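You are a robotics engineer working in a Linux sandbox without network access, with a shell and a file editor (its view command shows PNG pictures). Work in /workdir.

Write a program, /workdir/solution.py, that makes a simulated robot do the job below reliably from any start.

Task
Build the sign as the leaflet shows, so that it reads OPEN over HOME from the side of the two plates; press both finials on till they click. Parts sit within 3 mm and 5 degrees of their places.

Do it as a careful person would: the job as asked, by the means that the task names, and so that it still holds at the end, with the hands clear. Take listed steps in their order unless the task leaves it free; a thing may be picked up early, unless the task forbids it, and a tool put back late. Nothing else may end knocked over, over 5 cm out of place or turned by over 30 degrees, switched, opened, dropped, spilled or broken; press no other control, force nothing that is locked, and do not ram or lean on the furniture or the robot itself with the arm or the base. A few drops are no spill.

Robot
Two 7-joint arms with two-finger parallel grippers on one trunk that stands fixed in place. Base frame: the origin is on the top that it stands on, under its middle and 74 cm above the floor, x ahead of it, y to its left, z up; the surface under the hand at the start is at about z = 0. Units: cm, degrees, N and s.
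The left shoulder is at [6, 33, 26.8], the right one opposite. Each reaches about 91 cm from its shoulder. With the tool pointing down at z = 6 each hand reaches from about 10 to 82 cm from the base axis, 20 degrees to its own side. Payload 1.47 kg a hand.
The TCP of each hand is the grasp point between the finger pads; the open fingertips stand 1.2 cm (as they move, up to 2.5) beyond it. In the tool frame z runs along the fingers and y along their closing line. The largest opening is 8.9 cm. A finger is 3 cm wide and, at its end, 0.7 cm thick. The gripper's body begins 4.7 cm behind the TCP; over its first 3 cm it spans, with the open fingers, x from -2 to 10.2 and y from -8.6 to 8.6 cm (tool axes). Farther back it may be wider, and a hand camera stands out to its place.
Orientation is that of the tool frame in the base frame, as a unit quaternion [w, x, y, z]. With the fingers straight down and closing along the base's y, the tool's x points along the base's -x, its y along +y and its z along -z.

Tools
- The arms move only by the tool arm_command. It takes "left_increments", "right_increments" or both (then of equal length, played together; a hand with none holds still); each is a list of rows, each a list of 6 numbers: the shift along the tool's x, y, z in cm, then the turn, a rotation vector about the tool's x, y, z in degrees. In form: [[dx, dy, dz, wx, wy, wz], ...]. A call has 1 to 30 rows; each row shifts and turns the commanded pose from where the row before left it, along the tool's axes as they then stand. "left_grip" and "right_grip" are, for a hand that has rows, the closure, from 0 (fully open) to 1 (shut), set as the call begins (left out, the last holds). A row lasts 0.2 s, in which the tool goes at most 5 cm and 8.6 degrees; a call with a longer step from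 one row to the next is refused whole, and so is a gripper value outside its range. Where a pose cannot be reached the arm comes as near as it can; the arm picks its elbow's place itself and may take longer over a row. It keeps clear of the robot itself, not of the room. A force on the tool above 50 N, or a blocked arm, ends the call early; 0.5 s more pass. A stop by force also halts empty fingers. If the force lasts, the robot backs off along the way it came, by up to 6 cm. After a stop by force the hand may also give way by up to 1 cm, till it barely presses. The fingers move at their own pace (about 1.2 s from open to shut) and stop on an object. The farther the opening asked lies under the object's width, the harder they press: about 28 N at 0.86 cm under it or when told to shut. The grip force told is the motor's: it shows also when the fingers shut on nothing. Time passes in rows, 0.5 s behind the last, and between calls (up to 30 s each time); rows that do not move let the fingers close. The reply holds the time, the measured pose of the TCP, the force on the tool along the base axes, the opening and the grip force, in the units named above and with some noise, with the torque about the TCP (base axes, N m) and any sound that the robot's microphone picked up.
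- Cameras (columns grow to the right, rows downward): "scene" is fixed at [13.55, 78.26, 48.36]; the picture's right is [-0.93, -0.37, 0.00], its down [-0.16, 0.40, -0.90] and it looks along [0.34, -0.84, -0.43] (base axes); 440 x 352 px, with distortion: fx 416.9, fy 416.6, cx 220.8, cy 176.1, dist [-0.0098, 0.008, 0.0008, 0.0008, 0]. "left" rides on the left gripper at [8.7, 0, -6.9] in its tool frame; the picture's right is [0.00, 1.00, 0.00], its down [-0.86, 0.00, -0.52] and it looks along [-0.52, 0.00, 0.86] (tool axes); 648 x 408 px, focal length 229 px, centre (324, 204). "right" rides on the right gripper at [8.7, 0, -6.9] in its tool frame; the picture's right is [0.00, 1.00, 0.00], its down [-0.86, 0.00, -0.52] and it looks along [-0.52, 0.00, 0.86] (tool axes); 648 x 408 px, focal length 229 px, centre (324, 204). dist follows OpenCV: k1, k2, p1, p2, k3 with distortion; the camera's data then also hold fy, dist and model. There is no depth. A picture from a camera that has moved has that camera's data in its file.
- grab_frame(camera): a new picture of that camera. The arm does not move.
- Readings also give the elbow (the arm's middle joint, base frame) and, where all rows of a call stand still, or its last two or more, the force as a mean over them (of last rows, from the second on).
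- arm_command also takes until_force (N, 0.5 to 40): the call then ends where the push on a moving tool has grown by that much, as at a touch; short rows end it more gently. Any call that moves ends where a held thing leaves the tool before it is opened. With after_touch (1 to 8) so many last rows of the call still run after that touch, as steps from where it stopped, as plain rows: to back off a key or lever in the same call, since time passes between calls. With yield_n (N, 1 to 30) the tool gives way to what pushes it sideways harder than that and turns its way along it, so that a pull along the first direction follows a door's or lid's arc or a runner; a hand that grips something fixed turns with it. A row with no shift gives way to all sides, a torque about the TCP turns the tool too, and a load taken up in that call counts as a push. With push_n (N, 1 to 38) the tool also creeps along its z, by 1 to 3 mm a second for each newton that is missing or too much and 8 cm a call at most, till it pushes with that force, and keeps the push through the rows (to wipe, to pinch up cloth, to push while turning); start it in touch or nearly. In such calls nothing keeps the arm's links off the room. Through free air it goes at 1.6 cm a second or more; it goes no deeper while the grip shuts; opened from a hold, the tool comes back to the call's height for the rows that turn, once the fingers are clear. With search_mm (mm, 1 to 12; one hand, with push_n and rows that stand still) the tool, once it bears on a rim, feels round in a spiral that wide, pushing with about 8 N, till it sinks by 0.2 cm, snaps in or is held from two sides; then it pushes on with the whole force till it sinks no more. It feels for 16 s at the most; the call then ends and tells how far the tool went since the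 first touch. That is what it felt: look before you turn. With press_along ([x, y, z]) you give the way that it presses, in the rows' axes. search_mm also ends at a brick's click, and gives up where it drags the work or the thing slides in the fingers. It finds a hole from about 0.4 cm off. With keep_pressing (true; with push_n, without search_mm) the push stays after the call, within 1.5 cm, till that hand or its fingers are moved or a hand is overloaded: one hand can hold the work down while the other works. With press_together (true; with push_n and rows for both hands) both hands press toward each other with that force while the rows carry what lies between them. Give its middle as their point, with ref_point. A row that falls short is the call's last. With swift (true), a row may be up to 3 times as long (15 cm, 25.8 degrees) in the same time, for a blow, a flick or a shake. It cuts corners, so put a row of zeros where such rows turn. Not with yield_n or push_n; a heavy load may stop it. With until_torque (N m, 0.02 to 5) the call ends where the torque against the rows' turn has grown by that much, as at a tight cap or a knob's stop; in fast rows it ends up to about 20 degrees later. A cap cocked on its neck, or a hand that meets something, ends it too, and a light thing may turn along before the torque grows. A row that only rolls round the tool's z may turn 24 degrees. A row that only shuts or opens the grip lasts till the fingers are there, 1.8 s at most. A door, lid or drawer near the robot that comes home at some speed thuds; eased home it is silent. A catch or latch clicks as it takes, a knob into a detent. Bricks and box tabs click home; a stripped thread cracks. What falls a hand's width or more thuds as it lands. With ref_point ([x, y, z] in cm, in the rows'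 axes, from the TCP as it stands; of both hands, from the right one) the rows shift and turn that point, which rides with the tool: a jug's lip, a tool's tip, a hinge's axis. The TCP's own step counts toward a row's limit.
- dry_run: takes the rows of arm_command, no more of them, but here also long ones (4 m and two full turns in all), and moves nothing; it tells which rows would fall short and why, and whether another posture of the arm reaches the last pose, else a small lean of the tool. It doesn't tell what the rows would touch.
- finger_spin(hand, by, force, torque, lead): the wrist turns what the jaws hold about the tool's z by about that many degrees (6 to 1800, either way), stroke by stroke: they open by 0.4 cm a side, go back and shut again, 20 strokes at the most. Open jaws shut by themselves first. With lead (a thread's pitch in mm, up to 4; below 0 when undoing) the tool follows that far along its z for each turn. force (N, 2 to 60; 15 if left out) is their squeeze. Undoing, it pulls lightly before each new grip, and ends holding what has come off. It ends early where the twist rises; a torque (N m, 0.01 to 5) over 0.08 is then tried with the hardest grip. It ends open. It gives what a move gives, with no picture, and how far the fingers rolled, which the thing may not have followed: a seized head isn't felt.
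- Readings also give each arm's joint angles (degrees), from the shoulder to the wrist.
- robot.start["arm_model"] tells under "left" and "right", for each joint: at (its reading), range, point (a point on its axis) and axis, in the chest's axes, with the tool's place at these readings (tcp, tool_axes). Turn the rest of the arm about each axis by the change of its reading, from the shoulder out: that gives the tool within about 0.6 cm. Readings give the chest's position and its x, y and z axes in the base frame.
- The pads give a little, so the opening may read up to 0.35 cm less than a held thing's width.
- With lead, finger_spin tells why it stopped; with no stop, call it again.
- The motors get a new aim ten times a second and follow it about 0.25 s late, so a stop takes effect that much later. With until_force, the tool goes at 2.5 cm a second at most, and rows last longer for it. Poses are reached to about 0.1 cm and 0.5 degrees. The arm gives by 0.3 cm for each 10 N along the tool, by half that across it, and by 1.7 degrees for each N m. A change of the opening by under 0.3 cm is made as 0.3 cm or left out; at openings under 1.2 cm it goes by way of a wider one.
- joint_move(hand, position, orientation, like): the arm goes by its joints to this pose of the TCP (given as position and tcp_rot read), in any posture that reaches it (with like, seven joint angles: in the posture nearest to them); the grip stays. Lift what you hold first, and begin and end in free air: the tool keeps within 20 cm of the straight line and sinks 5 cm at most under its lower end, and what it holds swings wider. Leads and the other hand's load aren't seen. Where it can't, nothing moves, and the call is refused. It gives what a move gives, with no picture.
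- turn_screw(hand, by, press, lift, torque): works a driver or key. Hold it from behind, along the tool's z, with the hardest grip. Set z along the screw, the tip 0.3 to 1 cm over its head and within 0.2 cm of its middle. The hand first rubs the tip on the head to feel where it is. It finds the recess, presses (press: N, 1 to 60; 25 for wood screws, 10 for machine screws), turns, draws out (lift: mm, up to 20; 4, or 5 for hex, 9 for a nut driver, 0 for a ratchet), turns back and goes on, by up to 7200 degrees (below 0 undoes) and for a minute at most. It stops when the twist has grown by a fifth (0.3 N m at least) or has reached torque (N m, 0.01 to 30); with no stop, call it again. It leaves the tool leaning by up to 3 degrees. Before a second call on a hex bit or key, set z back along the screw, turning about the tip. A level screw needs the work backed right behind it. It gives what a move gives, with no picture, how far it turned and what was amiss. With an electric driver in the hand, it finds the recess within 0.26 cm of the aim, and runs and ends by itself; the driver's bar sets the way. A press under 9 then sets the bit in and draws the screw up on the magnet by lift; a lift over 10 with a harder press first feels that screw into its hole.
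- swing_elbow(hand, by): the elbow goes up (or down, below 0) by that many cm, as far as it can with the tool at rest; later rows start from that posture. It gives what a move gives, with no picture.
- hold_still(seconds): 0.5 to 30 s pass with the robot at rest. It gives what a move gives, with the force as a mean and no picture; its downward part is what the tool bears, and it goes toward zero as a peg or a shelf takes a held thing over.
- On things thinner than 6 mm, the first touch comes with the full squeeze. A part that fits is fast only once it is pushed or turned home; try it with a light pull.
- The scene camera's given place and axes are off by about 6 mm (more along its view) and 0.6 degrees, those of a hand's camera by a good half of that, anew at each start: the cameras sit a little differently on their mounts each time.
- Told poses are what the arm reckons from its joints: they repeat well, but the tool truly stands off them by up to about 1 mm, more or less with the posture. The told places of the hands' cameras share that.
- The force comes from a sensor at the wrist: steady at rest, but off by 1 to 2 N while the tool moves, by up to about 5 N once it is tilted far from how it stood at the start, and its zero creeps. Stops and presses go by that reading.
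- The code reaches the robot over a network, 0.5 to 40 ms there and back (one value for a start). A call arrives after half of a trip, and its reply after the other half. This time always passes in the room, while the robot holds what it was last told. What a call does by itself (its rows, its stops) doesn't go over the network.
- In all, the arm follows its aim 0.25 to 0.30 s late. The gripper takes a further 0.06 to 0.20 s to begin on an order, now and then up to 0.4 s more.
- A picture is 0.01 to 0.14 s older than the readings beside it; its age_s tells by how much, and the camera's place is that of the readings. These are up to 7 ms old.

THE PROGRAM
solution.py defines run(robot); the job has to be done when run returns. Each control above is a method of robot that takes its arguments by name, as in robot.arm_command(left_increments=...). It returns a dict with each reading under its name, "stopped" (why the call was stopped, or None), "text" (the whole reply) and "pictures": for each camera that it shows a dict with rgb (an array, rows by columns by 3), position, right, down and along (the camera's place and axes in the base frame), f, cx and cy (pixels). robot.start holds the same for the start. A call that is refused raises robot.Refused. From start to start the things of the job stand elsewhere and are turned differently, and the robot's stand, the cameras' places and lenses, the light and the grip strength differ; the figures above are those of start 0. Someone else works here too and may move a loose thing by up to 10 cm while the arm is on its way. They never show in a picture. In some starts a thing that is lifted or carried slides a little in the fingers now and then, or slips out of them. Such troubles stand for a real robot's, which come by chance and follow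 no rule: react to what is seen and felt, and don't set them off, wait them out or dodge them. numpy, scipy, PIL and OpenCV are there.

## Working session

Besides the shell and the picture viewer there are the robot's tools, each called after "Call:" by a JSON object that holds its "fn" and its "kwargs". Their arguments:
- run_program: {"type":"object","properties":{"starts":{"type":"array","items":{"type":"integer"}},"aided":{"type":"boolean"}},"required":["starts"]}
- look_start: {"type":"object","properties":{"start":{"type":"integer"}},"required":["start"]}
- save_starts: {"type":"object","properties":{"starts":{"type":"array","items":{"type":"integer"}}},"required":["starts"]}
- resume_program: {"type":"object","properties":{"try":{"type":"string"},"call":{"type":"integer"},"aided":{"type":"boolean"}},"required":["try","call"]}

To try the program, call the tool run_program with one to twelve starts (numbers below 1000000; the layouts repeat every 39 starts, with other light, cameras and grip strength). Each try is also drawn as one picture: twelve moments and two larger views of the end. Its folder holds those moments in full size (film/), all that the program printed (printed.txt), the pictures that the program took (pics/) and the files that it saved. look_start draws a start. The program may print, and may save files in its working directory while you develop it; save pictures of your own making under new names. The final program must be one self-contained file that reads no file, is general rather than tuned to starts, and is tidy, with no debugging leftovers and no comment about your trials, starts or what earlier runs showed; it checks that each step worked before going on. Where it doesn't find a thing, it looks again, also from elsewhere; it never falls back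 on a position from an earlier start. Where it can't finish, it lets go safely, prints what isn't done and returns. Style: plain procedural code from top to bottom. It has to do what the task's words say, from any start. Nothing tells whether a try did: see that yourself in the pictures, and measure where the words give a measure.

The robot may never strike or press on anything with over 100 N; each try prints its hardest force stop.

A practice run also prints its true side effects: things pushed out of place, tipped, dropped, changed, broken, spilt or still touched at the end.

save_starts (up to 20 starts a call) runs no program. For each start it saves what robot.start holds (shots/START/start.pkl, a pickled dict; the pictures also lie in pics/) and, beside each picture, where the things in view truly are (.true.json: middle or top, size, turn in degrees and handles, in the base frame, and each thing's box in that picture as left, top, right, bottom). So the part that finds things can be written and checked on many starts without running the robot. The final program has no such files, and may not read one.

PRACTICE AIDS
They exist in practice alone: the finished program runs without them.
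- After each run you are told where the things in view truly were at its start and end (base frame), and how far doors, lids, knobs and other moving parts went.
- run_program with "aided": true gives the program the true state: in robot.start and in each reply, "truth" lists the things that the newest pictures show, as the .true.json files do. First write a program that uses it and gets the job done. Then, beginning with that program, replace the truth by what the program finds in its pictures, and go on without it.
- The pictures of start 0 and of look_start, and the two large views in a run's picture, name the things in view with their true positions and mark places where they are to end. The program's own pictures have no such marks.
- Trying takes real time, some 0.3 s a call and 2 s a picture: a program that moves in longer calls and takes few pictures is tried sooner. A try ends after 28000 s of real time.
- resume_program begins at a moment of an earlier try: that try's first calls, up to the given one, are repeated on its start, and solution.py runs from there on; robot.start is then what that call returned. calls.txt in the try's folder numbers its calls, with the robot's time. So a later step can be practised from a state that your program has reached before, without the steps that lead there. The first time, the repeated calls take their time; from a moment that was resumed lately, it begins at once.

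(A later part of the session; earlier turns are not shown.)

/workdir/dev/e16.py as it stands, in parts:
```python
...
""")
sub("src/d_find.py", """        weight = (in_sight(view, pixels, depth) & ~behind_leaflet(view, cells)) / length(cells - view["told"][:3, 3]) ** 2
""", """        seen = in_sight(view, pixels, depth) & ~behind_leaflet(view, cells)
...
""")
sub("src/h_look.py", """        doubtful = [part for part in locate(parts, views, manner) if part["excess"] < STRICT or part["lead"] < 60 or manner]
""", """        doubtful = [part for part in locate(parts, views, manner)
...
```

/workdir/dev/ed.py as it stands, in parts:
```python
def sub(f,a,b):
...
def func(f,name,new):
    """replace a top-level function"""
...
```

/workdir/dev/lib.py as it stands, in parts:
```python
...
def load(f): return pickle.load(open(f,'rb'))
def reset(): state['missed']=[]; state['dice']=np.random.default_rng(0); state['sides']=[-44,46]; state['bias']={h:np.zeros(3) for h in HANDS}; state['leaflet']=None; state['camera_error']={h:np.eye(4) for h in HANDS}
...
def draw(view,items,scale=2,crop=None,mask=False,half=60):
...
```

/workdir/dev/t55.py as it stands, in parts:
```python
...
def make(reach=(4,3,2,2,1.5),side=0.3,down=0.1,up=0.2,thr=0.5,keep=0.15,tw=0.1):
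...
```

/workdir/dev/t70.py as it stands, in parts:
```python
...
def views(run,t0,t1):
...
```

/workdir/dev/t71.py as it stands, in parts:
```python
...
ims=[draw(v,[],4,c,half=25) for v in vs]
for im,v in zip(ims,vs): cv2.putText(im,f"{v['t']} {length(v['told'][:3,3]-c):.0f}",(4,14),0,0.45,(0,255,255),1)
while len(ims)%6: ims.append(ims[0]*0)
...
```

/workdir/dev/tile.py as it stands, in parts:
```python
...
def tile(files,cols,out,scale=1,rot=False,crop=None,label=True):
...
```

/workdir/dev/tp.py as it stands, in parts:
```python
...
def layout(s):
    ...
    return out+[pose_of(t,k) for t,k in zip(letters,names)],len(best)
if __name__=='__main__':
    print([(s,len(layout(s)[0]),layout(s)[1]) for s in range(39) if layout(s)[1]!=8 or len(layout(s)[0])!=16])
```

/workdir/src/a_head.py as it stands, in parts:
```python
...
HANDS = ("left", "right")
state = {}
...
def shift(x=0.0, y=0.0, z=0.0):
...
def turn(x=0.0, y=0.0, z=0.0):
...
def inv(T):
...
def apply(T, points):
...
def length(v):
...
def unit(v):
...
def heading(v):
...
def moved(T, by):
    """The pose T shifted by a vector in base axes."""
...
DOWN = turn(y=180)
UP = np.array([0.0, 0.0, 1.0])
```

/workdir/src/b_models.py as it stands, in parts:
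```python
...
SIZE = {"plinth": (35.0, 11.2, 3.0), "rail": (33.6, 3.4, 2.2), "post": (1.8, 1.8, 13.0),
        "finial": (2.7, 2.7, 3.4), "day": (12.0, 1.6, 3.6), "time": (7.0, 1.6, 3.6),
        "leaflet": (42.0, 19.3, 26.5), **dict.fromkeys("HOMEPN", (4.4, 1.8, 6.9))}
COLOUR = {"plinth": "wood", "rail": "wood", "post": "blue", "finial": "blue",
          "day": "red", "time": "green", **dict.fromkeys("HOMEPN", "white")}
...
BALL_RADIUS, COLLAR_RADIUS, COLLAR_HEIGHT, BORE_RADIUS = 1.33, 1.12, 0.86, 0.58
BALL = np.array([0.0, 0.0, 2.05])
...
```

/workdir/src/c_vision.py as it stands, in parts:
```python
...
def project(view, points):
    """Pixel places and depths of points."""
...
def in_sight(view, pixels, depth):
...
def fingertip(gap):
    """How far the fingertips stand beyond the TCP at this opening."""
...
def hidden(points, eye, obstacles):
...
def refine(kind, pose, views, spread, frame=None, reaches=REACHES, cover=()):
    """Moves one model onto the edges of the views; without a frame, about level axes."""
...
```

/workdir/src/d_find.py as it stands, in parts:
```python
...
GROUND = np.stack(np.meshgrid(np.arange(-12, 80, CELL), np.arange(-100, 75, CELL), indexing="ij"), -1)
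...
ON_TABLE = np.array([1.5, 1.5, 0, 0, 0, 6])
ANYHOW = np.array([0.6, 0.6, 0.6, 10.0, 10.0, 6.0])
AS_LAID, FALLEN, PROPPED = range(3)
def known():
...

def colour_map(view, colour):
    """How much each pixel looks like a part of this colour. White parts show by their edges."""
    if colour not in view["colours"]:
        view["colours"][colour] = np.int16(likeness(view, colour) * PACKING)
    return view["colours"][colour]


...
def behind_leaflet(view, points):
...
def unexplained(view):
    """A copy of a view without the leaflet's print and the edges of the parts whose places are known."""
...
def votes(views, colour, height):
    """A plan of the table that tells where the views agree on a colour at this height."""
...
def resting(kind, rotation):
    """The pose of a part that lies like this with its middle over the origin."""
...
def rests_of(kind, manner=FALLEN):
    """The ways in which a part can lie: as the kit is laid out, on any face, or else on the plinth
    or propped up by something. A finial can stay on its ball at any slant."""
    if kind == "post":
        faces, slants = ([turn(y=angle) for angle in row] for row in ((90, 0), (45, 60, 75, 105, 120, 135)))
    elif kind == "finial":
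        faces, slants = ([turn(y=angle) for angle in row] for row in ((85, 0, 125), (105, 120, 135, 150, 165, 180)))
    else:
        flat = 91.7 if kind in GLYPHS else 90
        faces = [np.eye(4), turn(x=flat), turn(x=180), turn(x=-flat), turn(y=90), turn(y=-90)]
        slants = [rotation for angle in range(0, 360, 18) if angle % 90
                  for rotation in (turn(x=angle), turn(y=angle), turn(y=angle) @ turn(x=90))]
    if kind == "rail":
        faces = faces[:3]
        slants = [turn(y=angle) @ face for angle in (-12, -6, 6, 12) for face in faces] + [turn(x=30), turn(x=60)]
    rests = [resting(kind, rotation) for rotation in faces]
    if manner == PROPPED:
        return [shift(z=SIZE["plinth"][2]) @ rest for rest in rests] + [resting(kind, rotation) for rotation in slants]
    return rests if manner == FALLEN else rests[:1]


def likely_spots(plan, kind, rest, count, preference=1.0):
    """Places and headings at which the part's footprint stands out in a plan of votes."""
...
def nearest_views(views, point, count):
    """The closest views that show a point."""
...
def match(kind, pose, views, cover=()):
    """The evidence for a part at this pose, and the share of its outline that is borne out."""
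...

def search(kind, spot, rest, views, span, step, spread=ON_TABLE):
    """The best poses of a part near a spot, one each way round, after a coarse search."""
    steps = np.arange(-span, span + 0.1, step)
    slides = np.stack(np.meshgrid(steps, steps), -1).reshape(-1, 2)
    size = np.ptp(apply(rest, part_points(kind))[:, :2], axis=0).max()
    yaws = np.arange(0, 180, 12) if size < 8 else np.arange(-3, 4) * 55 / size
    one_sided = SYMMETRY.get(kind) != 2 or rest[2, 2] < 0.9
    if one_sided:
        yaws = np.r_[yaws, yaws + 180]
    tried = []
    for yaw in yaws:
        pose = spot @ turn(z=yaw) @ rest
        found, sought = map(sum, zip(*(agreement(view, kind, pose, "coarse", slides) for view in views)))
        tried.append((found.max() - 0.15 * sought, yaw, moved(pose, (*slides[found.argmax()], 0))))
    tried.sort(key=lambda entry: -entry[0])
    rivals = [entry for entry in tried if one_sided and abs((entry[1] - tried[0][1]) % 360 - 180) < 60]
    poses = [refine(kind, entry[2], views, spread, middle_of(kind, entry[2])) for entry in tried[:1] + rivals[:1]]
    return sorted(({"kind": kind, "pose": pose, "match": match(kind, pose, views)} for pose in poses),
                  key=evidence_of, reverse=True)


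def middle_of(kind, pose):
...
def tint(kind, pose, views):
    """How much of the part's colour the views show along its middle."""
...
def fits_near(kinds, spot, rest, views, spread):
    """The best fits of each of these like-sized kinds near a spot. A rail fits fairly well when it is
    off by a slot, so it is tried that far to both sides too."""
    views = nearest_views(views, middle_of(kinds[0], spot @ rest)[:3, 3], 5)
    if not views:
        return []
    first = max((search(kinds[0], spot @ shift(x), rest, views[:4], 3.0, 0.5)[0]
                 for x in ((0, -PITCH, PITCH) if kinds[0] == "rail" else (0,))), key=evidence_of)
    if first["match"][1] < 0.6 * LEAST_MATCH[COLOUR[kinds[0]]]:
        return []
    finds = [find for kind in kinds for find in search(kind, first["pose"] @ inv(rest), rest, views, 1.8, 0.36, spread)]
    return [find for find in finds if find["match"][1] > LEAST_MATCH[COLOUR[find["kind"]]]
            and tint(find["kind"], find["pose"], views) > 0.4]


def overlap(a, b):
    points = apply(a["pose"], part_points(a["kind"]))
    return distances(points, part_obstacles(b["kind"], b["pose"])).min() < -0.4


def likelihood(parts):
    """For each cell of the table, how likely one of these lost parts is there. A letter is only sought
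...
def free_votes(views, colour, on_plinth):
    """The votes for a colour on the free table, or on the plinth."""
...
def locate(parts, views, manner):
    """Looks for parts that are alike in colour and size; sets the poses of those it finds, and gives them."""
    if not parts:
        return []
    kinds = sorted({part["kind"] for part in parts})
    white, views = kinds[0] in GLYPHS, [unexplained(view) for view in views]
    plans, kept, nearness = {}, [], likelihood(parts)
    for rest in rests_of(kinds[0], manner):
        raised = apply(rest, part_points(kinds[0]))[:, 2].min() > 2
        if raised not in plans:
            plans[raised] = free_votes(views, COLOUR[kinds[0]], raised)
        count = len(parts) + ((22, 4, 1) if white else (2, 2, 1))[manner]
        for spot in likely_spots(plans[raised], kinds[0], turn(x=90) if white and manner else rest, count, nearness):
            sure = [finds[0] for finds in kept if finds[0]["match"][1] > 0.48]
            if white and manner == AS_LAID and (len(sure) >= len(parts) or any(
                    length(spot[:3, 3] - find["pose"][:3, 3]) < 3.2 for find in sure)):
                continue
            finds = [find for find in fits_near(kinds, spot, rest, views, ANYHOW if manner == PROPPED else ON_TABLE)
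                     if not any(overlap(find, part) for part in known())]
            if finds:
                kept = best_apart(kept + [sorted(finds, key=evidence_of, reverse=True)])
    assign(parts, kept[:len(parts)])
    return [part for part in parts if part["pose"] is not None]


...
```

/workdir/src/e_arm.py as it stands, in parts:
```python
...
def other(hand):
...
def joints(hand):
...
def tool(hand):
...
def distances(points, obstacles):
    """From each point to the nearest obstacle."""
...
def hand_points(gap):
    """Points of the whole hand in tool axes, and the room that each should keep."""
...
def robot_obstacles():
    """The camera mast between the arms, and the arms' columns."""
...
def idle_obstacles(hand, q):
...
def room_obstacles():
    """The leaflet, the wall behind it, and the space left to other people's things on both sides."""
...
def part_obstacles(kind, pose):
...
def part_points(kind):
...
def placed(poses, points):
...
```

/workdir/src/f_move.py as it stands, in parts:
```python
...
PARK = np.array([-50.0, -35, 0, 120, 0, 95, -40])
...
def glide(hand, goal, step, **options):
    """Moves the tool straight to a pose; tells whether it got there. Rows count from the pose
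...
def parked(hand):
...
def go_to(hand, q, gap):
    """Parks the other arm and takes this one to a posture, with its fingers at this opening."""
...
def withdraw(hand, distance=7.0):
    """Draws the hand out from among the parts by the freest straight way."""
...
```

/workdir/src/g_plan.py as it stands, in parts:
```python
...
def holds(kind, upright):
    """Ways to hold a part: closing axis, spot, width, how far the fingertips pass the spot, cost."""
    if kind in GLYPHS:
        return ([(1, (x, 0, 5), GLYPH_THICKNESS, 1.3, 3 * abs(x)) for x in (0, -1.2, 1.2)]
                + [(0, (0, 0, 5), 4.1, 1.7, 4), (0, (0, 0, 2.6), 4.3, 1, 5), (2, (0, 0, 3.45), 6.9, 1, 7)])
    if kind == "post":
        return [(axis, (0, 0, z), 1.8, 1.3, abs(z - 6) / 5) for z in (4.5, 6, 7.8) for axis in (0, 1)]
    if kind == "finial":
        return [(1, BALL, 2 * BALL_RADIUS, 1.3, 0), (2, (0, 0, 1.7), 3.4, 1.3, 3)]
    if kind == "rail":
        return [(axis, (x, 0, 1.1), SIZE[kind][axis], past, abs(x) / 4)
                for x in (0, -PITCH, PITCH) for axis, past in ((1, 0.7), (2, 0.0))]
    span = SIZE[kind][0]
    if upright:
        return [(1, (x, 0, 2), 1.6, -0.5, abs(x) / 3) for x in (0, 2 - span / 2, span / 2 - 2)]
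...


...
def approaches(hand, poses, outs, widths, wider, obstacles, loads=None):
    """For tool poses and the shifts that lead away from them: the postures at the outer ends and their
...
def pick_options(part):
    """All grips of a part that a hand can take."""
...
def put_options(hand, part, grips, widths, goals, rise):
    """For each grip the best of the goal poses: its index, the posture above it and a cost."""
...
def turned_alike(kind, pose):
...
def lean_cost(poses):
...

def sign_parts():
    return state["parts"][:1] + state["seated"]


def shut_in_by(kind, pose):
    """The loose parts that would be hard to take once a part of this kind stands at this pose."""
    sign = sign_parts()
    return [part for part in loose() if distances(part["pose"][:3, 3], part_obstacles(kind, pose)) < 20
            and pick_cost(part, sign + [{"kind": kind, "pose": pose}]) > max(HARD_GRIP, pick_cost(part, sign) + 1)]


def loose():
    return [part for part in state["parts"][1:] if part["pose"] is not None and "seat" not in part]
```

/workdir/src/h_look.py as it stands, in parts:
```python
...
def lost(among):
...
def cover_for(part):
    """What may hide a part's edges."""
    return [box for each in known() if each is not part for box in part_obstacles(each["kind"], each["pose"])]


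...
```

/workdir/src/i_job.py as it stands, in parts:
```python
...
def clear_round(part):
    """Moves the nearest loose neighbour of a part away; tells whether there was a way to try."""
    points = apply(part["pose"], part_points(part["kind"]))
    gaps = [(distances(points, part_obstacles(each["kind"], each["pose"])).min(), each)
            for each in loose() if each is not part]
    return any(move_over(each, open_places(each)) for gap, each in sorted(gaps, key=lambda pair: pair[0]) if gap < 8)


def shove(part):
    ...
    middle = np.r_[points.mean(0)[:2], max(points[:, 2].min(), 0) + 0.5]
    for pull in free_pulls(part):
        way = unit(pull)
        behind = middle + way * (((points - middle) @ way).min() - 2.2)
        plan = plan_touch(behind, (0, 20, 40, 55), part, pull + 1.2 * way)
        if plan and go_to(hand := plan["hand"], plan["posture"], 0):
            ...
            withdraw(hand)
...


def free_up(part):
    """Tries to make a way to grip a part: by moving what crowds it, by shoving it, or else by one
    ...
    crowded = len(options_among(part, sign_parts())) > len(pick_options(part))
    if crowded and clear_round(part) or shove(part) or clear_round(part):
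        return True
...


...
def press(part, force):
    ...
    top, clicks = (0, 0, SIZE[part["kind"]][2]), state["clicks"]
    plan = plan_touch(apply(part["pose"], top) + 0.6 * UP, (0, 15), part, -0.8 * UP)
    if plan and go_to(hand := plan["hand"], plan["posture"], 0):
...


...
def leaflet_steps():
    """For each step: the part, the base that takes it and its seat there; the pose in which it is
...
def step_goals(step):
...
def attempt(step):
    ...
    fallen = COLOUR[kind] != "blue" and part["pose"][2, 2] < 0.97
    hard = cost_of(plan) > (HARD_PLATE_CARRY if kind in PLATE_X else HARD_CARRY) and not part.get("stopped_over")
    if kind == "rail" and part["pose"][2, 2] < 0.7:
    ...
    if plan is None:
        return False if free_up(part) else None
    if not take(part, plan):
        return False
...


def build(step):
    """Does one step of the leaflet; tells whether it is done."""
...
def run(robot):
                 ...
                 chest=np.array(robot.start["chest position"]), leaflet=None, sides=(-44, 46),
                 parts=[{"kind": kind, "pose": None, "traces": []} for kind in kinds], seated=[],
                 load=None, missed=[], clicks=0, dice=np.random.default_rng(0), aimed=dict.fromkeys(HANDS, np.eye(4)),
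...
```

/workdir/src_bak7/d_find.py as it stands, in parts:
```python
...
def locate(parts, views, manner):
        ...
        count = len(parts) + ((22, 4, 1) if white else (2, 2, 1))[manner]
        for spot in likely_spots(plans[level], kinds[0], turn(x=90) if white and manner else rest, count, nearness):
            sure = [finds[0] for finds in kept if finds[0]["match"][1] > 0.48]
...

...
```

View /workdir/view/p.png

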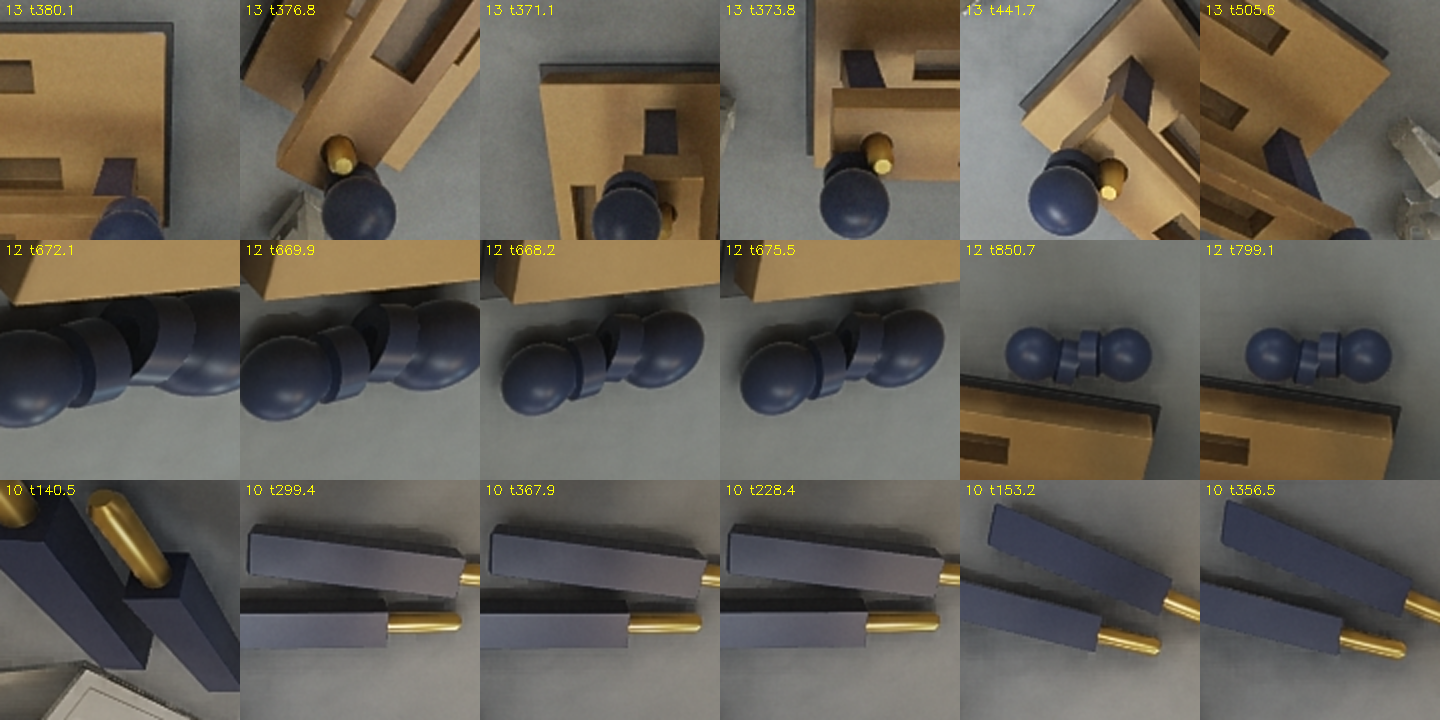

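```bash
cd /workdir && cat dev/t20.py; cat dev/ed.py; grep -n "obstacles_for(" src/*.py | cut -c1-170; cat src/a_head.py | head -30
```

```text
from tp import *
S=list(map(int,sys.argv[1:])) or range(39)
LF=load('leaflets.pkl')
o=[]
def take(part,plan):
    if not go_to(plan['hand'],plan['posture'],plan['width']+JAW_PLAY): o.append('[NOWAY 0'); return False
    set_gap(plan['hand'],plan['width'])
    state['load']={'part':part,'kind':part['kind'],'hand':plan['hand'],'width':plan['width'],'pose':inv(plan['grip']),'origin':part['pose']}; part['pose']=None
    o.append(f"{part['kind'][:2]}{plan['hand'][0]}{plan['cost']:.0f}"); return True
def set_gap(h,g): state['reading']=state['robot'].r=dict(state['robot'].r,**{h+'_finger_gap':g})
def holding(): return True
def put_down(places,drop=0):
    i=bring(places,4) or 0; state['load']['part']['pose']=places[i]; state['load']=None; o[-1]='['+o[-1]+f" {places[i][:2,3].round()}]"; return True
def insert(step):
    i=bring(step_goals(step),step['depth']+2.5)
    if i is None: o.append('[NOBRING 0'); i=0
    s=turned_alike(step['kind'],step['seat'])[i]; state['load']['part']['pose']=step['base']['pose']@s; state['load']=None; state['clicks']+=1; return True
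def confirm(part,base,seat,hand): part.update(base=base,seat=seat); state['seated'].append(part); return True
_travel=travel
def travel(h,q):
    a=joints(h); r=_travel(h,q)
    if not r:
        room=room_at(h,np.array([a,q]),obstacles_for(h)+[TABLE]); print('  travel',h,a.round(),q.round(),chain(h,np.array([a,q]))[2][:,:3,3].round(),'room',room[[0,-1]],state['load'] and state['load']['kind'],flush=True)
        pickle.dump({k:v for k,v in state.items() if k!='robot'}|{'hq':(h,q)},open(f'/tmp/fail{s}_{len(state["missed"])}.pkl','wb'))
        if len(state['missed'])>2: raise StopIteration
    return r
def withdraw(h):
    q,_=converge(h,moved(chain(h,joints(h))[2][0],UP*5),joints(h)); state['reading']=state['robot'].r=dict(state['robot'].r,**{h+'_joint angles':q[0]})
_route=route
def route(h,q,ref):
    t=time.process_time(); r=_route(h,q,ref); T.append(time.process_time()-t)
    if r is not None:
        P=np.r_[[joints(h)],r]; ob=obstacles_for(h)+[TABLE]; R.append(sum(risk(h,a,b,ob) for a,b in zip(P,P[1:])))
    return r
T=[];R=[]
import lib; lib.__dict__.update({k:globals()[k] for k in 'route withdraw travel take set_gap holding put_down insert confirm'.split()})
for s in S:
    reset(); L,_=layout(s); st=load(f'/workdir/shots/{s}/start.pkl'); t=time.time(); o.clear()
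    state.update(arm_model=st['arm_model'],chest=np.array([0,0,26.8]),reading=st,load=None,leaflet=LF[s],seated=[],clicks=0,robot=Fake(s),aimed={})
    state['parts']=sorted([{'kind':k,'pose':T,'traces':[]} for k,T in L if k!='leaflet'],key=lambda p:{'plinth':0,'rail':1}.get(p['kind'],2))
    ys=[middle_of(p['kind'],p['pose'])[1,3]-LF[s][1,3] for p in state['parts']]; state['sides']=[min(-44,min(ys)-7),max(46,max(ys)+5)]
    for step in leaflet_steps():
        try:
            if any(p['kind']==step['kind'] for p in loose()) and not build(step): o.append('FAIL '+step['kind']); break
        except StopIteration: break
    print(s,round(time.time()-t),f'route {sum(T):.0f}/{max(T):.0f} risk {np.sort(R)[-3:].round()} moves {state["robot"].n} {state["robot"].t:.0f}s',T.clear() or R.clear() or '',' '.join(x for i,x in enumerate(o) if '[' in x or 'FAIL' in x or int(x[-2:].lstrip('lr'))>8),flush=True)
def sub(f,a,b):
    f='/workdir/'+f; s=open(f).read(); assert s.count(a)==1,(f,a,s.count(a)); open(f,'w').write(s.replace(a,b))
def func(f,name,new):
    """replace a top-level function"""
    import re
    f='/workdir/'+f; s=open(f).read(); m=re.search(r'^def '+name+r'\(.*?(?=^\S|\Z)',s,re.S|re.M); assert m,name
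    old=m.group(0); tail=old[len(old.rstrip('\n')):]
    open(f,'w').write(s[:m.start()]+(new.strip('\n')+tail if new else '')+s[m.end():])
src/e_arm.py:190:def obstacles_for(hand, but=None, alone=False):
src/f_move.py:100:    obstacles, ends = obstacles_for(hand) + [TABLE], np.array([joints(hand), end])
src/f_move.py:177:    if not state["load"] and room_at(hand, joints(hand)[None], obstacles_for(hand) + [TABLE])[0] < 0.5:
src/f_move.py:210:    start, obstacles, choices = tool(hand), obstacles_for(hand) + [TABLE], []
src/f_move.py:234:        obstacles = obstacles_for(hand, alone=True)
src/g_plan.py:107:        q, cost = approaches(hand, poses, outs, widths, JAW_PLAY, obstacles_for(hand, part, alone=True),
src/g_plan.py:118:                         np.repeat(widths, len(goals)), RELEASE_PLAY, obstacles_for(hand, part, alone=True))
src/g_plan.py:168:    obstacles, sign = obstacles_for("left", part, alone=True), [block(plinth, (-17.5, 17.5), (-5.6, 40), (0, 3))]
src/g_plan.py:196:                                      np.full(len(places), widths[i]), JAW_PLAY, obstacles_for(hand, part, alone=True))
src/g_plan.py:217:    obstacles = obstacles_for("left", part, alone=True)
src/g_plan.py:233:        q, cost = approaches(hand, poses, np.tile(UP * 4, (len(ways), 1)), shut, 0, obstacles_for(hand, alone=True))
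src/g_plan.py:234:        others = obstacles_for(hand, part, alone=True)
src/i_job.py:258:        if hand_room(aside[None], gap_of(hand), obstacles_for(hand))[0] > 1 and glide(hand, aside, 2.0):
"""Builds the OPEN HOME sign in the order of its leaflet.

The hand cameras find the parts by matching solid models to the edges in the
pictures. Each part is then gripped, looked at in the hand, felt into its place
and checked there. Lengths are in cm, angles in degrees, poses are 4 x 4 matrices.
"""
from functools import lru_cache

import cv2
import numpy as np
from scipy.optimize import linear_sum_assignment
from scipy.sparse.csgraph import shortest_path
from scipy.spatial.transform import Rotation

HANDS = ("left", "right")
state = {}


# ---------------------------------------------------------------- poses

def shift(x=0.0, y=0.0, z=0.0):
    T = np.eye(4)
    T[:3, 3] = x, y, z
    return T


def turn(x=0.0, y=0.0, z=0.0):
    T = np.eye(4)
    T[:3, :3] = Rotation.from_rotvec([x, y, z], degrees=True).as_matrix()
    return T
```

```bash
cd /workdir && cp -r src src_bak12 && cd dev && python3 - <<'E'
from ed import *
func("src/e_arm.py","obstacles_for",'''
def obstacles_for(hand, *but, alone=False):
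    """All that this hand has to keep clear of, save the table and the parts in but."""
    found = room_obstacles() + robot_obstacles()
    found += idle_obstacles(other(hand), PARK if alone else joints(other(hand)))
    for part in known():
        if not any(part is each for each in but):
            found += part_obstacles(part["kind"], part["pose"])
    return found
''')
func("src/g_plan.py","free_pulls",'''
def free_pulls(part, along):
    """The shifts that take a part into the open, best first. They keep it clear of the table's edge and
    of all things but those that may be pushed along."""
    points, plinth = apply(part["pose"], part_points(part["kind"])) + 0.3 * UP, state["parts"][0]["pose"]
    level_axis = part["pose"][:3, abs(part["pose"][2, :3]).argmin()]
    angles = np.r_[heading(plinth[:3, 0]) + np.arange(0, 360, 30), heading(level_axis) + np.arange(0, 360, 90)]
    pulls = np.array([turn(z=angle)[:3, 0] * reach for reach in (5, 10, 18) for angle in angles])
    passing = points + np.linspace(0, 1, 13)[:, None, None, None] * pulls[:, None]
    room = distances(passing, obstacles_for("left", part, *along, alone=True)).min(2)
    landed = points[None] * (1, 1, 0) + pulls[:, None] + UP
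    clear = (room.min(0) > np.minimum(room[0], 0.2) - 0.15) & (landed[..., 0].min(1) > min(12, points[:, 0].min()))
    room = distances(landed, obstacles_for("left", part, alone=True))
    worth = np.minimum(room.min(1), 6) + np.minimum(room.mean(1), 6)
    return pulls[[i for i in np.argsort(length(landed.mean(1) - plinth[:3, 3]) / 8 - worth) if clear[i]]]
''')
func("src/g_plan.py","plan_touch",'''
def plan_touch(spot, leans, stroke, *touched):
    """The best way to lower the shut fingertips to a spot and then make a stroke against these parts, or None."""
    ways = np.array([turn(z=heading(stroke) + yaw) @ turn(y=lean) @ turn(z=spin) @ DOWN @ shift(z=-fingertip(0))
                     for yaw in range(0, 360, 30) for lean in leans for spin in ((0, 90, 180, 270) if lean else (0,))])
    points = hand_points(0.0)[0]
    ways[:, 2, 3] -= placed(ways, points)[..., 2].min(1)
    ways = ways[placed(ways, points[points[:, 2] > 2])[..., 2].min(1) < 0.4]
    poses, shut, plans = shift(*spot) @ ways, np.zeros(len(ways)), [None]
    for hand in HANDS:
        q, cost = approaches(hand, poses, np.tile(UP * 4, (len(ways), 1)), shut, 0, obstacles_for(hand, alone=True))
        if np.isfinite(cost).any():
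            others = obstacles_for(hand, *touched, alone=True)
            cost += approaches(hand, poses, np.tile(stroke, (len(ways), 1)), shut, 0, others)[1]
            cost += 10 * lean_cost(poses) + 0.4 * parked(hand)
            plans.append({"hand": hand, "posture": q[cost.argmin()], "way": ways[cost.argmin()], "cost": cost.min()})
    return min(plans, key=cost_of)


def plan_shove(part, along):
    """The best way, of those not tried yet, to push a part into the open, or None. It tells where the
    fingertips start and the stroke that they make."""
    points = apply(part["pose"], part_points(part["kind"]))
    middle = np.r_[points.mean(0)[:2], max(points[:, 2].min(), 0) + 0.5]
    pulls = free_pulls(part, along)
    for side in (0, 0.7, -0.7):
        for pull, way in zip(pulls, unit(pulls)):
            behind = middle + way * (((points - middle) @ way).min() - 2.2) + side * np.cross(UP, way)
            if all(length(behind - spot) > 1 for spot in part["shoved_from"]):
                plan = plan_touch(behind, (0, 20, 40, 55), pull + 1.2 * way, part, *along)
                if plan:
                    return {**plan, "start": behind, "stroke": pull + 1.2 * way, "end": middle + pull}
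    return None
''')
func("src/i_job.py","shove",'''
def shove(part, along=()):
    """Pushes a part that can't be gripped where it lies into the open, and with it those in along that
    are in its way; tells whether there was a way to try."""
    plan = plan_shove(part, along)
    if plan is None:
        return False
    part["shoved_from"].append(plan["start"])
    if go_to(hand := plan["hand"], plan["posture"], 0):
        if glide(hand, shift(*plan["start"]) @ plan["way"], 0.5, until_force=4):
            glide(hand, moved(tool(hand), plan["stroke"]), 0.5, until_force=6)
        withdraw(hand)
        find_again([part], plan["end"], FALLEN)
    return True
''')
sub("src/i_job.py","shove(part) or clear_round(part):","shove(part) or clear_round(part) or shove(part, loose()):")
sub("src/i_job.py","(0, 15), part, -0.8 * UP)","(0, 15), -0.8 * UP, part)")
sub("src/i_job.py",'''        return False if free_up(part) else None
    if not take''','''        return False if any(map(free_up, parts)) else None
    if not take''')
sub("src/i_job.py",'''parts=[{"kind": kind, "pose": None, "traces": []} for kind in kinds], seated=[],''','''parts=[{"kind": kind, "pose": None, "traces": [], "shoved_from": []} for kind in kinds], seated=[],''')
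E
grep -n "def heading" -A4 ../src/a_head.py; grep -n "def unit" -A4 ../src/a_head.py
cat > mc.py <<'E'
# Monte Carlo of moved / dropped parts against the planner. mc.py mode seed0 seed1
from tp import *
import lib
LF=load('leaflets.pkl'); o=[]
def take(part,plan):
    state['load']={'part':part,'kind':part['kind'],'hand':plan['hand'],'width':plan['width'],'pose':inv(plan['grip']),'origin':part['pose']}; part['pose']=None
    o.append(f"{part['kind'][:2]}{plan['cost']:.0f}"); return True
def best(goals,rise):
    l=state['load']; return put_options(l['hand'],l['part'],inv(l['pose'])[None],np.array([l['width']]),goals,rise)[0][0]
def put_down(places,drop=0):
    p=places[best(places,4)]; part=state['load']['part']
    if part['kind']=='rail' and abs(p[2,:3]).max()<0.99:
        a=np.degrees(np.arctan2(p[2,1],p[2,2])); p=shift(*middle_of('rail',p)[:2,3])@turn(z=heading(p[:3,0]))@resting('rail',turn(x=0 if a<45 else 90))
    part['pose']=p; state['load']=None; o[-1]='['+o[-1]+']'; return True
def insert(step):
    i=best(step_goals(step),step['depth']+2.5); state['load']['part']['pose']=step['base']['pose']@turned_alike(step['kind'],step['seat'])[i]; state['load']=None; state['clicks']+=1; return True
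def confirm(part,base,seat,hand): part.update(base=base,seat=seat); state['seated'].append(part); return True
def pts(p): return apply(p['pose'],part_points(p['kind']))
def shove(part,along=()):
    plan=plan_shove(part,along)
    if plan is None: return False
    part['shoved_from'].append(plan['start']); o.append(f"shove{'+' if len(along) else ''}{plan['cost']:.0f}")
    pull=(plan['end']-pts(part).mean(0))*(1,1,0); n=int(length(pull)/0.5); mv=[part]
    for i in range(n):
        for p in mv: p['pose']=moved(p['pose'],pull/n)
        mv+=[q for q in loose() if not any(q is p for p in mv) and any(distances(pts(p),part_obstacles(q['kind'],q['pose'])).min()<-0.1 for p in mv)]
    part['traces'].append(np.zeros(3)); part['stopped_over']=False
    return True
def find_again(parts,spot,manner):
    for p in parts: p['traces'].append(np.zeros(3))
    return True
def look_all_over(*a): return False
lib.__dict__.update({k:globals()[k] for k in 'take put_down insert confirm shove find_again look_all_over'.split()})
def sample_case(mode,seed):
    rng=np.random.default_rng(seed); tries=0
    while True:
        s=rng.integers(39); k=rng.integers(15); reset(); L,_=layout(s); st=dict(load(f'/workdir/shots/{s}/start.pkl'))
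        if len([1 for kk,T in L if kk!='leaflet'])!=16: continue
        for h in HANDS: st[h+'_joint angles']=PARK.copy()
        state.update(arm_model=st['arm_model'],chest=np.array([0,0,26.8]),reading=st,load=None,leaflet=LF[s],seated=[],clicks=0,aimed={})
        state['parts']=sorted([{'kind':kk,'pose':T,'traces':[],'shoved_from':[]} for kk,T in L if kk!='leaflet'],key=lambda p:{'plinth':0,'rail':1}.get(p['kind'],2))
        ys=[middle_of(p['kind'],p['pose'])[1,3]-LF[s][1,3] for p in state['parts']]; state['sides']=[min(-44,min(ys)-7),max(46,max(ys)+5)]
        steps=leaflet_steps()
        for t in steps[:k]:
            c=[p for p in loose() if p['kind']==t['kind']]; p=c[rng.integers(len(c))]; p.update(base=t['base'],seat=t['seat'],pose=t['base']['pose']@t['seat']); state['seated'].append(p)
        step=steps[k]; c=[p for p in loose() if p['kind']==step['kind']]; part=c[rng.integers(len(c))]
        if mode=='move': part['pose']=moved(part['pose'],turn(z=rng.uniform(0,360))[:3,0]*rng.uniform(4,10))
        else:
            R=rests_of(part['kind']); u=rng.uniform(); xy=(1-u)*part['pose'][:2,3]+u*step_goals(step)[0][:2,3]+rng.normal(size=2)*5
            part['pose']=shift(*xy)@turn(z=rng.uniform(0,360))@R[rng.integers(len(R))]
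        P=pts(part); hard=room_obstacles()[:2]+robot_obstacles()+cover_for(part)
        gap=distances(P,hard).min()
        if gap<0 or P[:,0].min()<-2 or distances(P,room_obstacles()).min()<0: continue
        tries+=1
        if gap<(1.5 if mode=='move' else 2.5): return s,k,step,part,gap,tries
if __name__=='__main__':
  for seed in (range(int(sys.argv[2]),int(sys.argv[3])) if ',' not in sys.argv[2] else eval(sys.argv[2])):
    s,k,step,part,gap,tries=sample_case(sys.argv[1],seed); o.clear(); t=time.time()
    for p in loose():
        if p is not part and p['kind']==part['kind']: p['kind']={'O':'H','E':'H'}.get(p['kind'],p['kind'])
    c=middle_of(part['kind'],part['pose'])[:3,3].round(1); up=part['pose'][2,:3].round()
    nb=min([(distances(pts(part),part_obstacles(q['kind'],q['pose'])).min(),q['kind']) for q in known() if q is not part]+[(distances(pts(part),room_obstacles()[:2]).min(),'leaflet'),(distances(pts(part),robot_obstacles()).min(),'robot')])[1]
    ok=build(step)
    if ok and 'seat' not in part and step['kind'] in('post','finial') and k in(4,7): ok=build(leaflet_steps()[k+1])
    print(seed,'OK  ' if ok else 'FAIL',f'L{s} k{k}',step['kind'],c,up,nb,f'{gap:.1f} n{tries} {time.time()-t:.0f}s',' '.join(o),flush=True)
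E
export OMP_NUM_THREADS=1 OPENBLAS_NUM_THREADS=1; (timeout 560 python3 mc.py move 0 100 > /tmp/m1.txt 2>&1 & timeout 560 python3 mc.py drop 0 100 > /tmp/d1.txt 2>&1; wait); wc -l /tmp/m1.txt /tmp/d1.txt; grep -h -E "FAIL|shove|Error" /tmp/m1.txt /tmp/d1.txt | cut -c1-200
```

```text
55:def heading(v):
56-    return np.degrees(np.arctan2(v[1], v[0]))
57-
58-
59-def moved(T, by):
51:def unit(v):
52-    return v / (length(v)[..., None] + 1e-12)
53-
54-
55-def heading(v):
  51 /tmp/m1.txt
  13 /tmp/d1.txt
  64 total
6 OK   L24 k4 post [ 33.  -25.6   0.9] [-1. -0.  0.] post 1.0 n11 30s [ra0] shove20 po8
19 OK   L28 k6 rail [ 29.1 -33.1   1.1] [0. 0. 1.] plinth 0.3 n3 29s shove13 ra1
30 OK   L35 k6 rail [ 7.2 -4.3  1.1] [0. 0. 1.] robot 1.3 n5 32s shove7 ra3
34 OK   L19 k7 finial [ 44.7 -38.3   1.3] [-1. -0.  0.] plinth 0.9 n3 8s fi7 shove19 fi8
36 OK   L17 k13 day [ 3.7 -5.6  1.8] [0. 0. 1.] robot 0.4 n1 14s shove17 da3
42 OK   L13 k6 rail [ 30.6 -12.8   1.1] [0. 0. 1.] plinth 1.1 n12 35s shove5 shove3 ra0
50 OK   L17 k8 finial [46.   5.6  1.3] [-1. -0.  0.] plinth 0.0 n8 18s shove3 fi10
5 OK   L25 k7 finial [ 30.1 -23.2   1.7] [0. 0. 1.] plinth 0.9 n7 14s fi8 shove3 fi2
8 OK   L37 k1 O [39.7 18.3  3.4] [ 0.  0. -1.] plinth 0.4 n2 203s [N0] shove4 [O7] [O4] O0
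```

```bash
cd /workdir/dev && export OMP_NUM_THREADS=1 OPENBLAS_NUM_THREADS=1; (timeout 2400 python3 mc.py move 51 600 > /tmp/m2.txt 2>&1 &  timeout 2400 python3 mc.py drop 13 300 > /tmp/d2.txt 2>&1 &) ; cat > t76.py <<'E'
from t70 import *
run='045_start13'
state.update(load(f'/workdir/runs/{run}/snap/end.pkl'))
f=[p for p in lost(state['parts']) if p['kind']=='finial']
V=views(run,690,800); c=np.array([37.5,2.6,4.3])
U=[unexplained(v) for v in V]
plan=free_votes(U,'blue',True); i=np.unravel_index(length(GROUND-c[:2]).argmin(),plan.shape); print(plan[i[0]-4:i[0]+5,i[1]-4:i[1]+5].round(2))
for rest in rests_of('finial',PROPPED)[:3]:
    for spot in likely_spots(plan,'finial',rest,2,likelihood(f)):
        vs=nearest_views(U,middle_of('finial',spot@rest)[:3,3],5)
        s=search('finial',spot,rest,vs[:4],3.0,0.5)[0] if vs else None
        print(spot[:2,3],[v['t'] for v in vs],s and (s['pose'][:3,3],s['pose'][:3,2],np.array(s['match']),tint('finial',s['pose'],vs)),[np.array(x['match']) for x in fits_near(['finial'],spot,rest,U,ANYHOW)])
vs=nearest_views(V,c,12)
ims=[draw(v,[],4,c,half=25) for v in vs]
for im,v in zip(ims,vs): cv2.putText(im,f"{v['t']} {length(v['told'][:3,3]-c):.0f}",(4,14),0,0.45,(0,255,255),1)
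while len(ims)%6: ims.append(ims[0]*0)
cv2.imwrite('/workdir/view/p.png',np.concatenate([np.concatenate(ims[i:i+6],1) for i in range(0,len(ims),6)],0))
E
python3 t76.py
```

```text
[[0.   0.   0.   0.   0.   0.   0.   0.   0.  ]
 [0.   0.   0.   0.16 0.47 0.44 0.09 0.   0.  ]
 [0.   0.   0.28 0.75 0.82 0.91 0.85 0.14 0.  ]
 [0.   0.08 0.55 0.73 0.72 0.87 0.9  0.37 0.06]
 [0.   0.1  0.51 0.74 0.75 0.9  0.88 0.36 0.08]
 [0.   0.05 0.38 0.74 0.8  0.9  0.88 0.15 0.08]
 [0.   0.04 0.45 0.7  0.73 0.92 0.89 0.09 0.04]
 [0.   0.1  0.52 0.69 0.76 0.92 0.87 0.1  0.  ]
 [0.03 0.16 0.   0.   0.   0.   0.57 0.12 0.08]]
[37.5  2.5] [721.7, 799.4, 790.9, 696.4, 782.0] (array([39.161,  2.374,  4.151]), array([-0.99 ,  0.111,  0.087]), array([65.982,  0.376]), 0.8634766) []
[40.   3.5] [721.7, 696.4, 790.9, 782.0, 773.0] (array([39.308,  2.451,  4.151]), array([-0.989,  0.116,  0.087]), array([54.006,  0.356]), 0.7509925) []
[38.   2.5] [721.7, 790.9, 696.4, 782.0, 773.0] (array([36.985,  2.499,  3.   ]), array([-0.,  0.,  1.]), array([-31.832,   0.253]), 0.4662449) []
[35.  -2.5] [790.9, 721.7, 696.4, 773.0, 744.3] (array([34.023, -1.296,  3.   ]), array([-0., -0.,  1.]), array([-174.229,    0.075]), 0.39130434) []
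[38.   2.5] [721.7, 790.9, 696.4, 782.0, 773.0] (array([38.577,  1.588,  5.506]), array([-0.635,  0.518, -0.574]), array([-33.694,   0.259]), 0.6985925) []
[35.5  3.5] [721.7, 799.4, 790.9, 782.0, 696.4] (array([38.499,  1.616,  5.506]), array([-0.658,  0.488, -0.574]), array([53.145,  0.356]), 0.8527778) []
```

View /workdir/view/p.png

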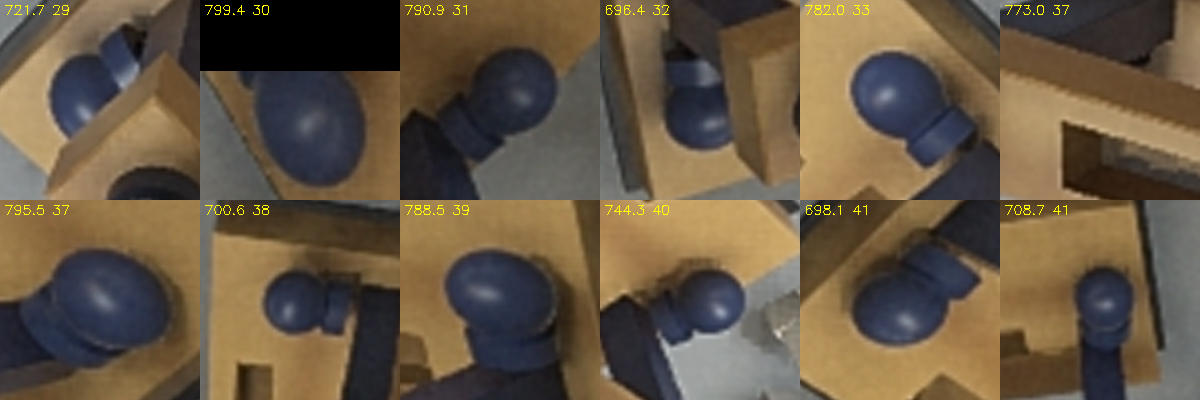

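```bash
cd /workdir/dev && python3 - <<'E'
from ed import *
D="src/d_find.py"
sub(D,'''def colour_map(view, colour):''','''def sign_parts():
    return state["parts"][:1] + state["seated"]


def bases():
    """The plinth, and the rail once it is up."""
    return [part for part in sign_parts() if COLOUR[part["kind"]] == "wood"]


def boxes_of(parts):
    return [box for part in parts for box in part_obstacles(part["kind"], part["pose"])]


def colour_map(view, colour):''')
sub("src/g_plan.py",'''def sign_parts():
    return state["parts"][:1] + state["seated"]


''','')
sub("src/h_look.py",'''    return [box for each in known() if each is not part for box in part_obstacles(each["kind"], each["pose"])]
''','''    return boxes_of(each for each in known() if each is not part)
''')
func("src/e_arm.py","obstacles_for",'''
def obstacles_for(hand, *but, alone=False):
    """All that this hand has to keep clear of, save the table and the parts in but."""
    idle = idle_obstacles(other(hand), PARK if alone else joints(other(hand)))
    parts = [part for part in known() if not any(part is each for each in but)]
    return room_obstacles() + robot_obstacles() + idle + boxes_of(parts)
''')
sub(D,'''or else on the plinth
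    or propped''','''or else on the sign
    or propped''')
sub(D,'''        return [shift(z=SIZE["plinth"][2]) @ rest for rest in rests] + [resting(kind, rotation) for rotation in slants]
''','''        tops = [base["pose"][2, 3] + SIZE[base["kind"]][2] for base in bases()]
        return [shift(z=top) @ rest for top in tops for rest in rests] + [resting(kind, slant) for slant in slants]
''')
func(D,"nearest_views",'''
def nearest_views(views, point, count, cover=()):
    """The closest views that show a point. Those in which cover hides it count as twice as far."""
    showing = [view for view in views
               if in_sight(view, *project(view, point[None]))[0] and not behind_leaflet(view, point) and distances(
                   np.linspace(view["told"][:3, 3], point, 20), robot_obstacles()).min() > 0]
    eyes = [view["told"][:3, 3] for view in showing]
    ranks = [length(eye - point) * (1 + hidden(point[None], eye, cover)[0]) for eye in eyes]
    return [showing[i] for i in np.argsort(ranks)[:count]]
''')
sub(D,"def search(kind, spot, rest, views, span, step, spread=ON_TABLE):","def search(kind, spot, rest, views, span, step, spread=ON_TABLE, cover=()):")
sub(D,'''    poses = [refine(kind, entry[2], views, spread, middle_of(kind, entry[2])) for entry in tried[:1] + rivals[:1]]
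    return sorted(({"kind": kind, "pose": pose, "match": match(kind, pose, views)} for pose in poses),
''','''    poses = [refine(kind, pose, views, spread, middle_of(kind, pose), cover=cover)
             for _, _, pose in tried[:1] + rivals[:1]]
    return sorted(({"kind": kind, "pose": pose, "match": match(kind, pose, views, cover)} for pose in poses),
''')
sub(D,'''    views = nearest_views(views, middle_of(kinds[0], spot @ rest)[:3, 3], 5)
    if not views:
        return []
    first = max((search(kinds[0], spot @ shift(x), rest, views[:4], 3.0, 0.5)[0]
''','''    cover = boxes_of(state["seated"])
    views = nearest_views(views, middle_of(kinds[0], spot @ rest)[:3, 3], 5, cover)
    if not views:
        return []
    first = max((search(kinds[0], spot @ shift(x), rest, views[:4], 3.0, 0.5, cover=cover)[0]
''')
sub(D,'''    finds = [find for kind in kinds for find in search(kind, first["pose"] @ inv(rest), rest, views, 1.8, 0.36, spread)]
''','''    finds = [find for kind in kinds
             for find in search(kind, first["pose"] @ inv(rest), rest, views, 1.8, 0.36, spread, cover)]
''')
func(D,"overlap",'''
def overlap(a, b):
    points, room = (BALL[None], 0.45) if a["kind"] == "finial" else (part_points(a["kind"]), -0.4)
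    return distances(apply(a["pose"], points), boxes_of([b])).min() < room
''')
func(D,"free_votes",'''
def free_votes(views, colour, level):
    """The votes for a colour on the free table, or on the sign at a higher level."""
    plan = votes(views, colour, level + (1.8 if colour == "white" else 1.3))
    cells = np.dstack([GROUND, np.full(plan.shape, level + 1.3)])
    taken = robot_obstacles() + room_obstacles()[:2] + boxes_of(known())
    plan[distances(cells, taken) < (1.2 if colour == "white" else 0.2)] = 0
    plan[(GROUND[..., 0] < -3) | (abs(GROUND[..., 1] - state["leaflet"][1, 3] - 2) > 50)] = 0
    return plan * (distances(cells, boxes_of(bases())) < 4) if level else plan
''')
sub(D,'''        raised = apply(rest, part_points(kinds[0]))[:, 2].min() > 2
        if raised not in plans:
            plans[raised] = free_votes(views, COLOUR[kinds[0]], raised)
''','''        low = apply(rest, part_points(kinds[0]))[:, 2].min()
        level = round(low) if low > 2 else 0
        if level not in plans:
            plans[level] = free_votes(views, COLOUR[kinds[0]], level)
''')
sub(D,"likely_spots(plans[raised],","likely_spots(plans[level],")
sub("src/g_plan.py",'''        return [(1, BALL, 2 * BALL_RADIUS, 1.3, 0), (2, (0, 0, 1.7), 3.4, 1.3, 3)]''','''        return [(axis, BALL, 2 * BALL_RADIUS, 1.3, 0) for axis in (0, 1)] + [(2, (0, 0, 1.7), 3.4, 1.3, 3)]''')
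sub("src/i_job.py",'''    gaps = [(distances(points, part_obstacles(each["kind"], each["pose"])).min(), each)
            for each in loose() if each is not part]
''','''    gaps = [(distances(points, boxes_of([each])).min(), each) for each in loose() if each is not part]
''')
E
cat > t77.py <<'E'
from t70 import *
run='045_start13'
for snap,t0,t1 in (('end',690,800),('look0180',360,400),('look0180',360,520)):
    g=sorted(glob.glob(f'/workdir/runs/{run}/snap/look01[89]*.pkl'))
    state.update(load(f'/workdir/runs/{run}/snap/end.pkl' if snap=='end' else g[2]))
    f=[p for p in lost(state['parts']) if p['kind']=='finial']
    V=views(run,t0,t1); t=time.time()
    got=locate(f,V,2); print(len(V),len(f),[(p['pose'][:3,3],p['pose'][:3,2],p['excess']) for p in got],round(time.time()-t,1))
    state['missed']=[]; state['load']=None
    for p in got: p['shoved_from']=[]; o=pick_options(p); print('  options',len(o),min(map(cost_of,o),default=None), (plan_shove(p,()) or {}).get('stroke'))
E
export OMP_NUM_THREADS=1 OPENBLAS_NUM_THREADS=1; python3 t77.py;  wc -l /tmp/m2.txt /tmp/d2.txt; grep -h -E "FAIL|Error" /tmp/m2.txt /tmp/d2.txt | cut -c1-200
```

```text
24 1 [(array([37.323,  2.578,  2.408]), array([-0.028,  0.037,  0.999]), 0.11491654782970057)] 45.6
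  options 8 10.562977642902412 None
5 1 [(array([39.299,  3.077, 12.996]), array([ 0.007, -0.009,  1.   ]), 0.006206348076097656)] 35.0
  options 72 3.3267997929782087 [-16.591  -9.663   0.   ]
29 1 [(array([39.301,  3.081, 12.986]), array([ 0.008, -0.01 ,  1.   ]), 0.00961743304615631)] 35.0
  options 67 3.05509176752928 [-16.591  -9.663   0.   ]
  21 /tmp/m2.txt
   0 /tmp/d2.txt
  21 total
```

```bash
cd /workdir/dev && cat > t78.py <<'E'
from t70 import *
run='045_start13'; ims=[]
for snap,t0,t1,poses in (('end',690,800,[shift(39.16,2.37,4.15)@turn(z=174)@turn(y=85),shift(37.32,2.58,2.4)]),('look0180',360,400,[shift(39.3,3.08,13)])):
    g=sorted(glob.glob(f'/workdir/runs/{run}/snap/look01[89]*.pkl'))
    state.update(load(f'/workdir/runs/{run}/snap/end.pkl' if snap=='end' else g[2]))
    V=views(run,t0,t1); cover=boxes_of(state['seated'])
    for pose in poses:
        c=middle_of('finial',pose)[:3,3]; vs=nearest_views(V,c,5,cover); us=[unexplained(v) for v in vs]
        p=refine('finial',pose,vs,ANYHOW,middle_of('finial',pose),cover=cover)
        print(p[:3,3],p[:3,2],[round(match('finial',p,w,cv)[1],2) for w in (vs,us) for cv in ((),cover)],[round(match('finial',p,[v],cover)[1],2) for v in vs])
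        ims+=[draw(v,[('finial',p)],3,c,half=40) for v in vs]+[np.zeros((240,240,3),np.uint8)]*(5-len(vs))
cv2.imwrite('/workdir/view/p.png',np.concatenate([np.concatenate(ims[i:i+5],1) for i in range(0,len(ims),5)],0))
E
export OMP_NUM_THREADS=1 OPENBLAS_NUM_THREADS=1; python3 t78.py; cat /tmp/d2.txt
```

```text
[39.251  2.487  4.019] [-0.993  0.076  0.089] [0.6, 0.68, 0.44, 0.5] [0.78, 0.54, 0.52, 0.58, 0.67]
[37.56   2.517  2.19 ] [-0.171  0.059  0.983] [0.62, 0.66, 0.55, 0.6] [0.78, 0.47, 0.44, 0.58, 0.7]
[39.304  3.075 12.992] [ 0.005 -0.008  1.   ] [0.74, 0.8, 0.38, 0.42] [0.69, 0.75, 0.8, 0.81]
```

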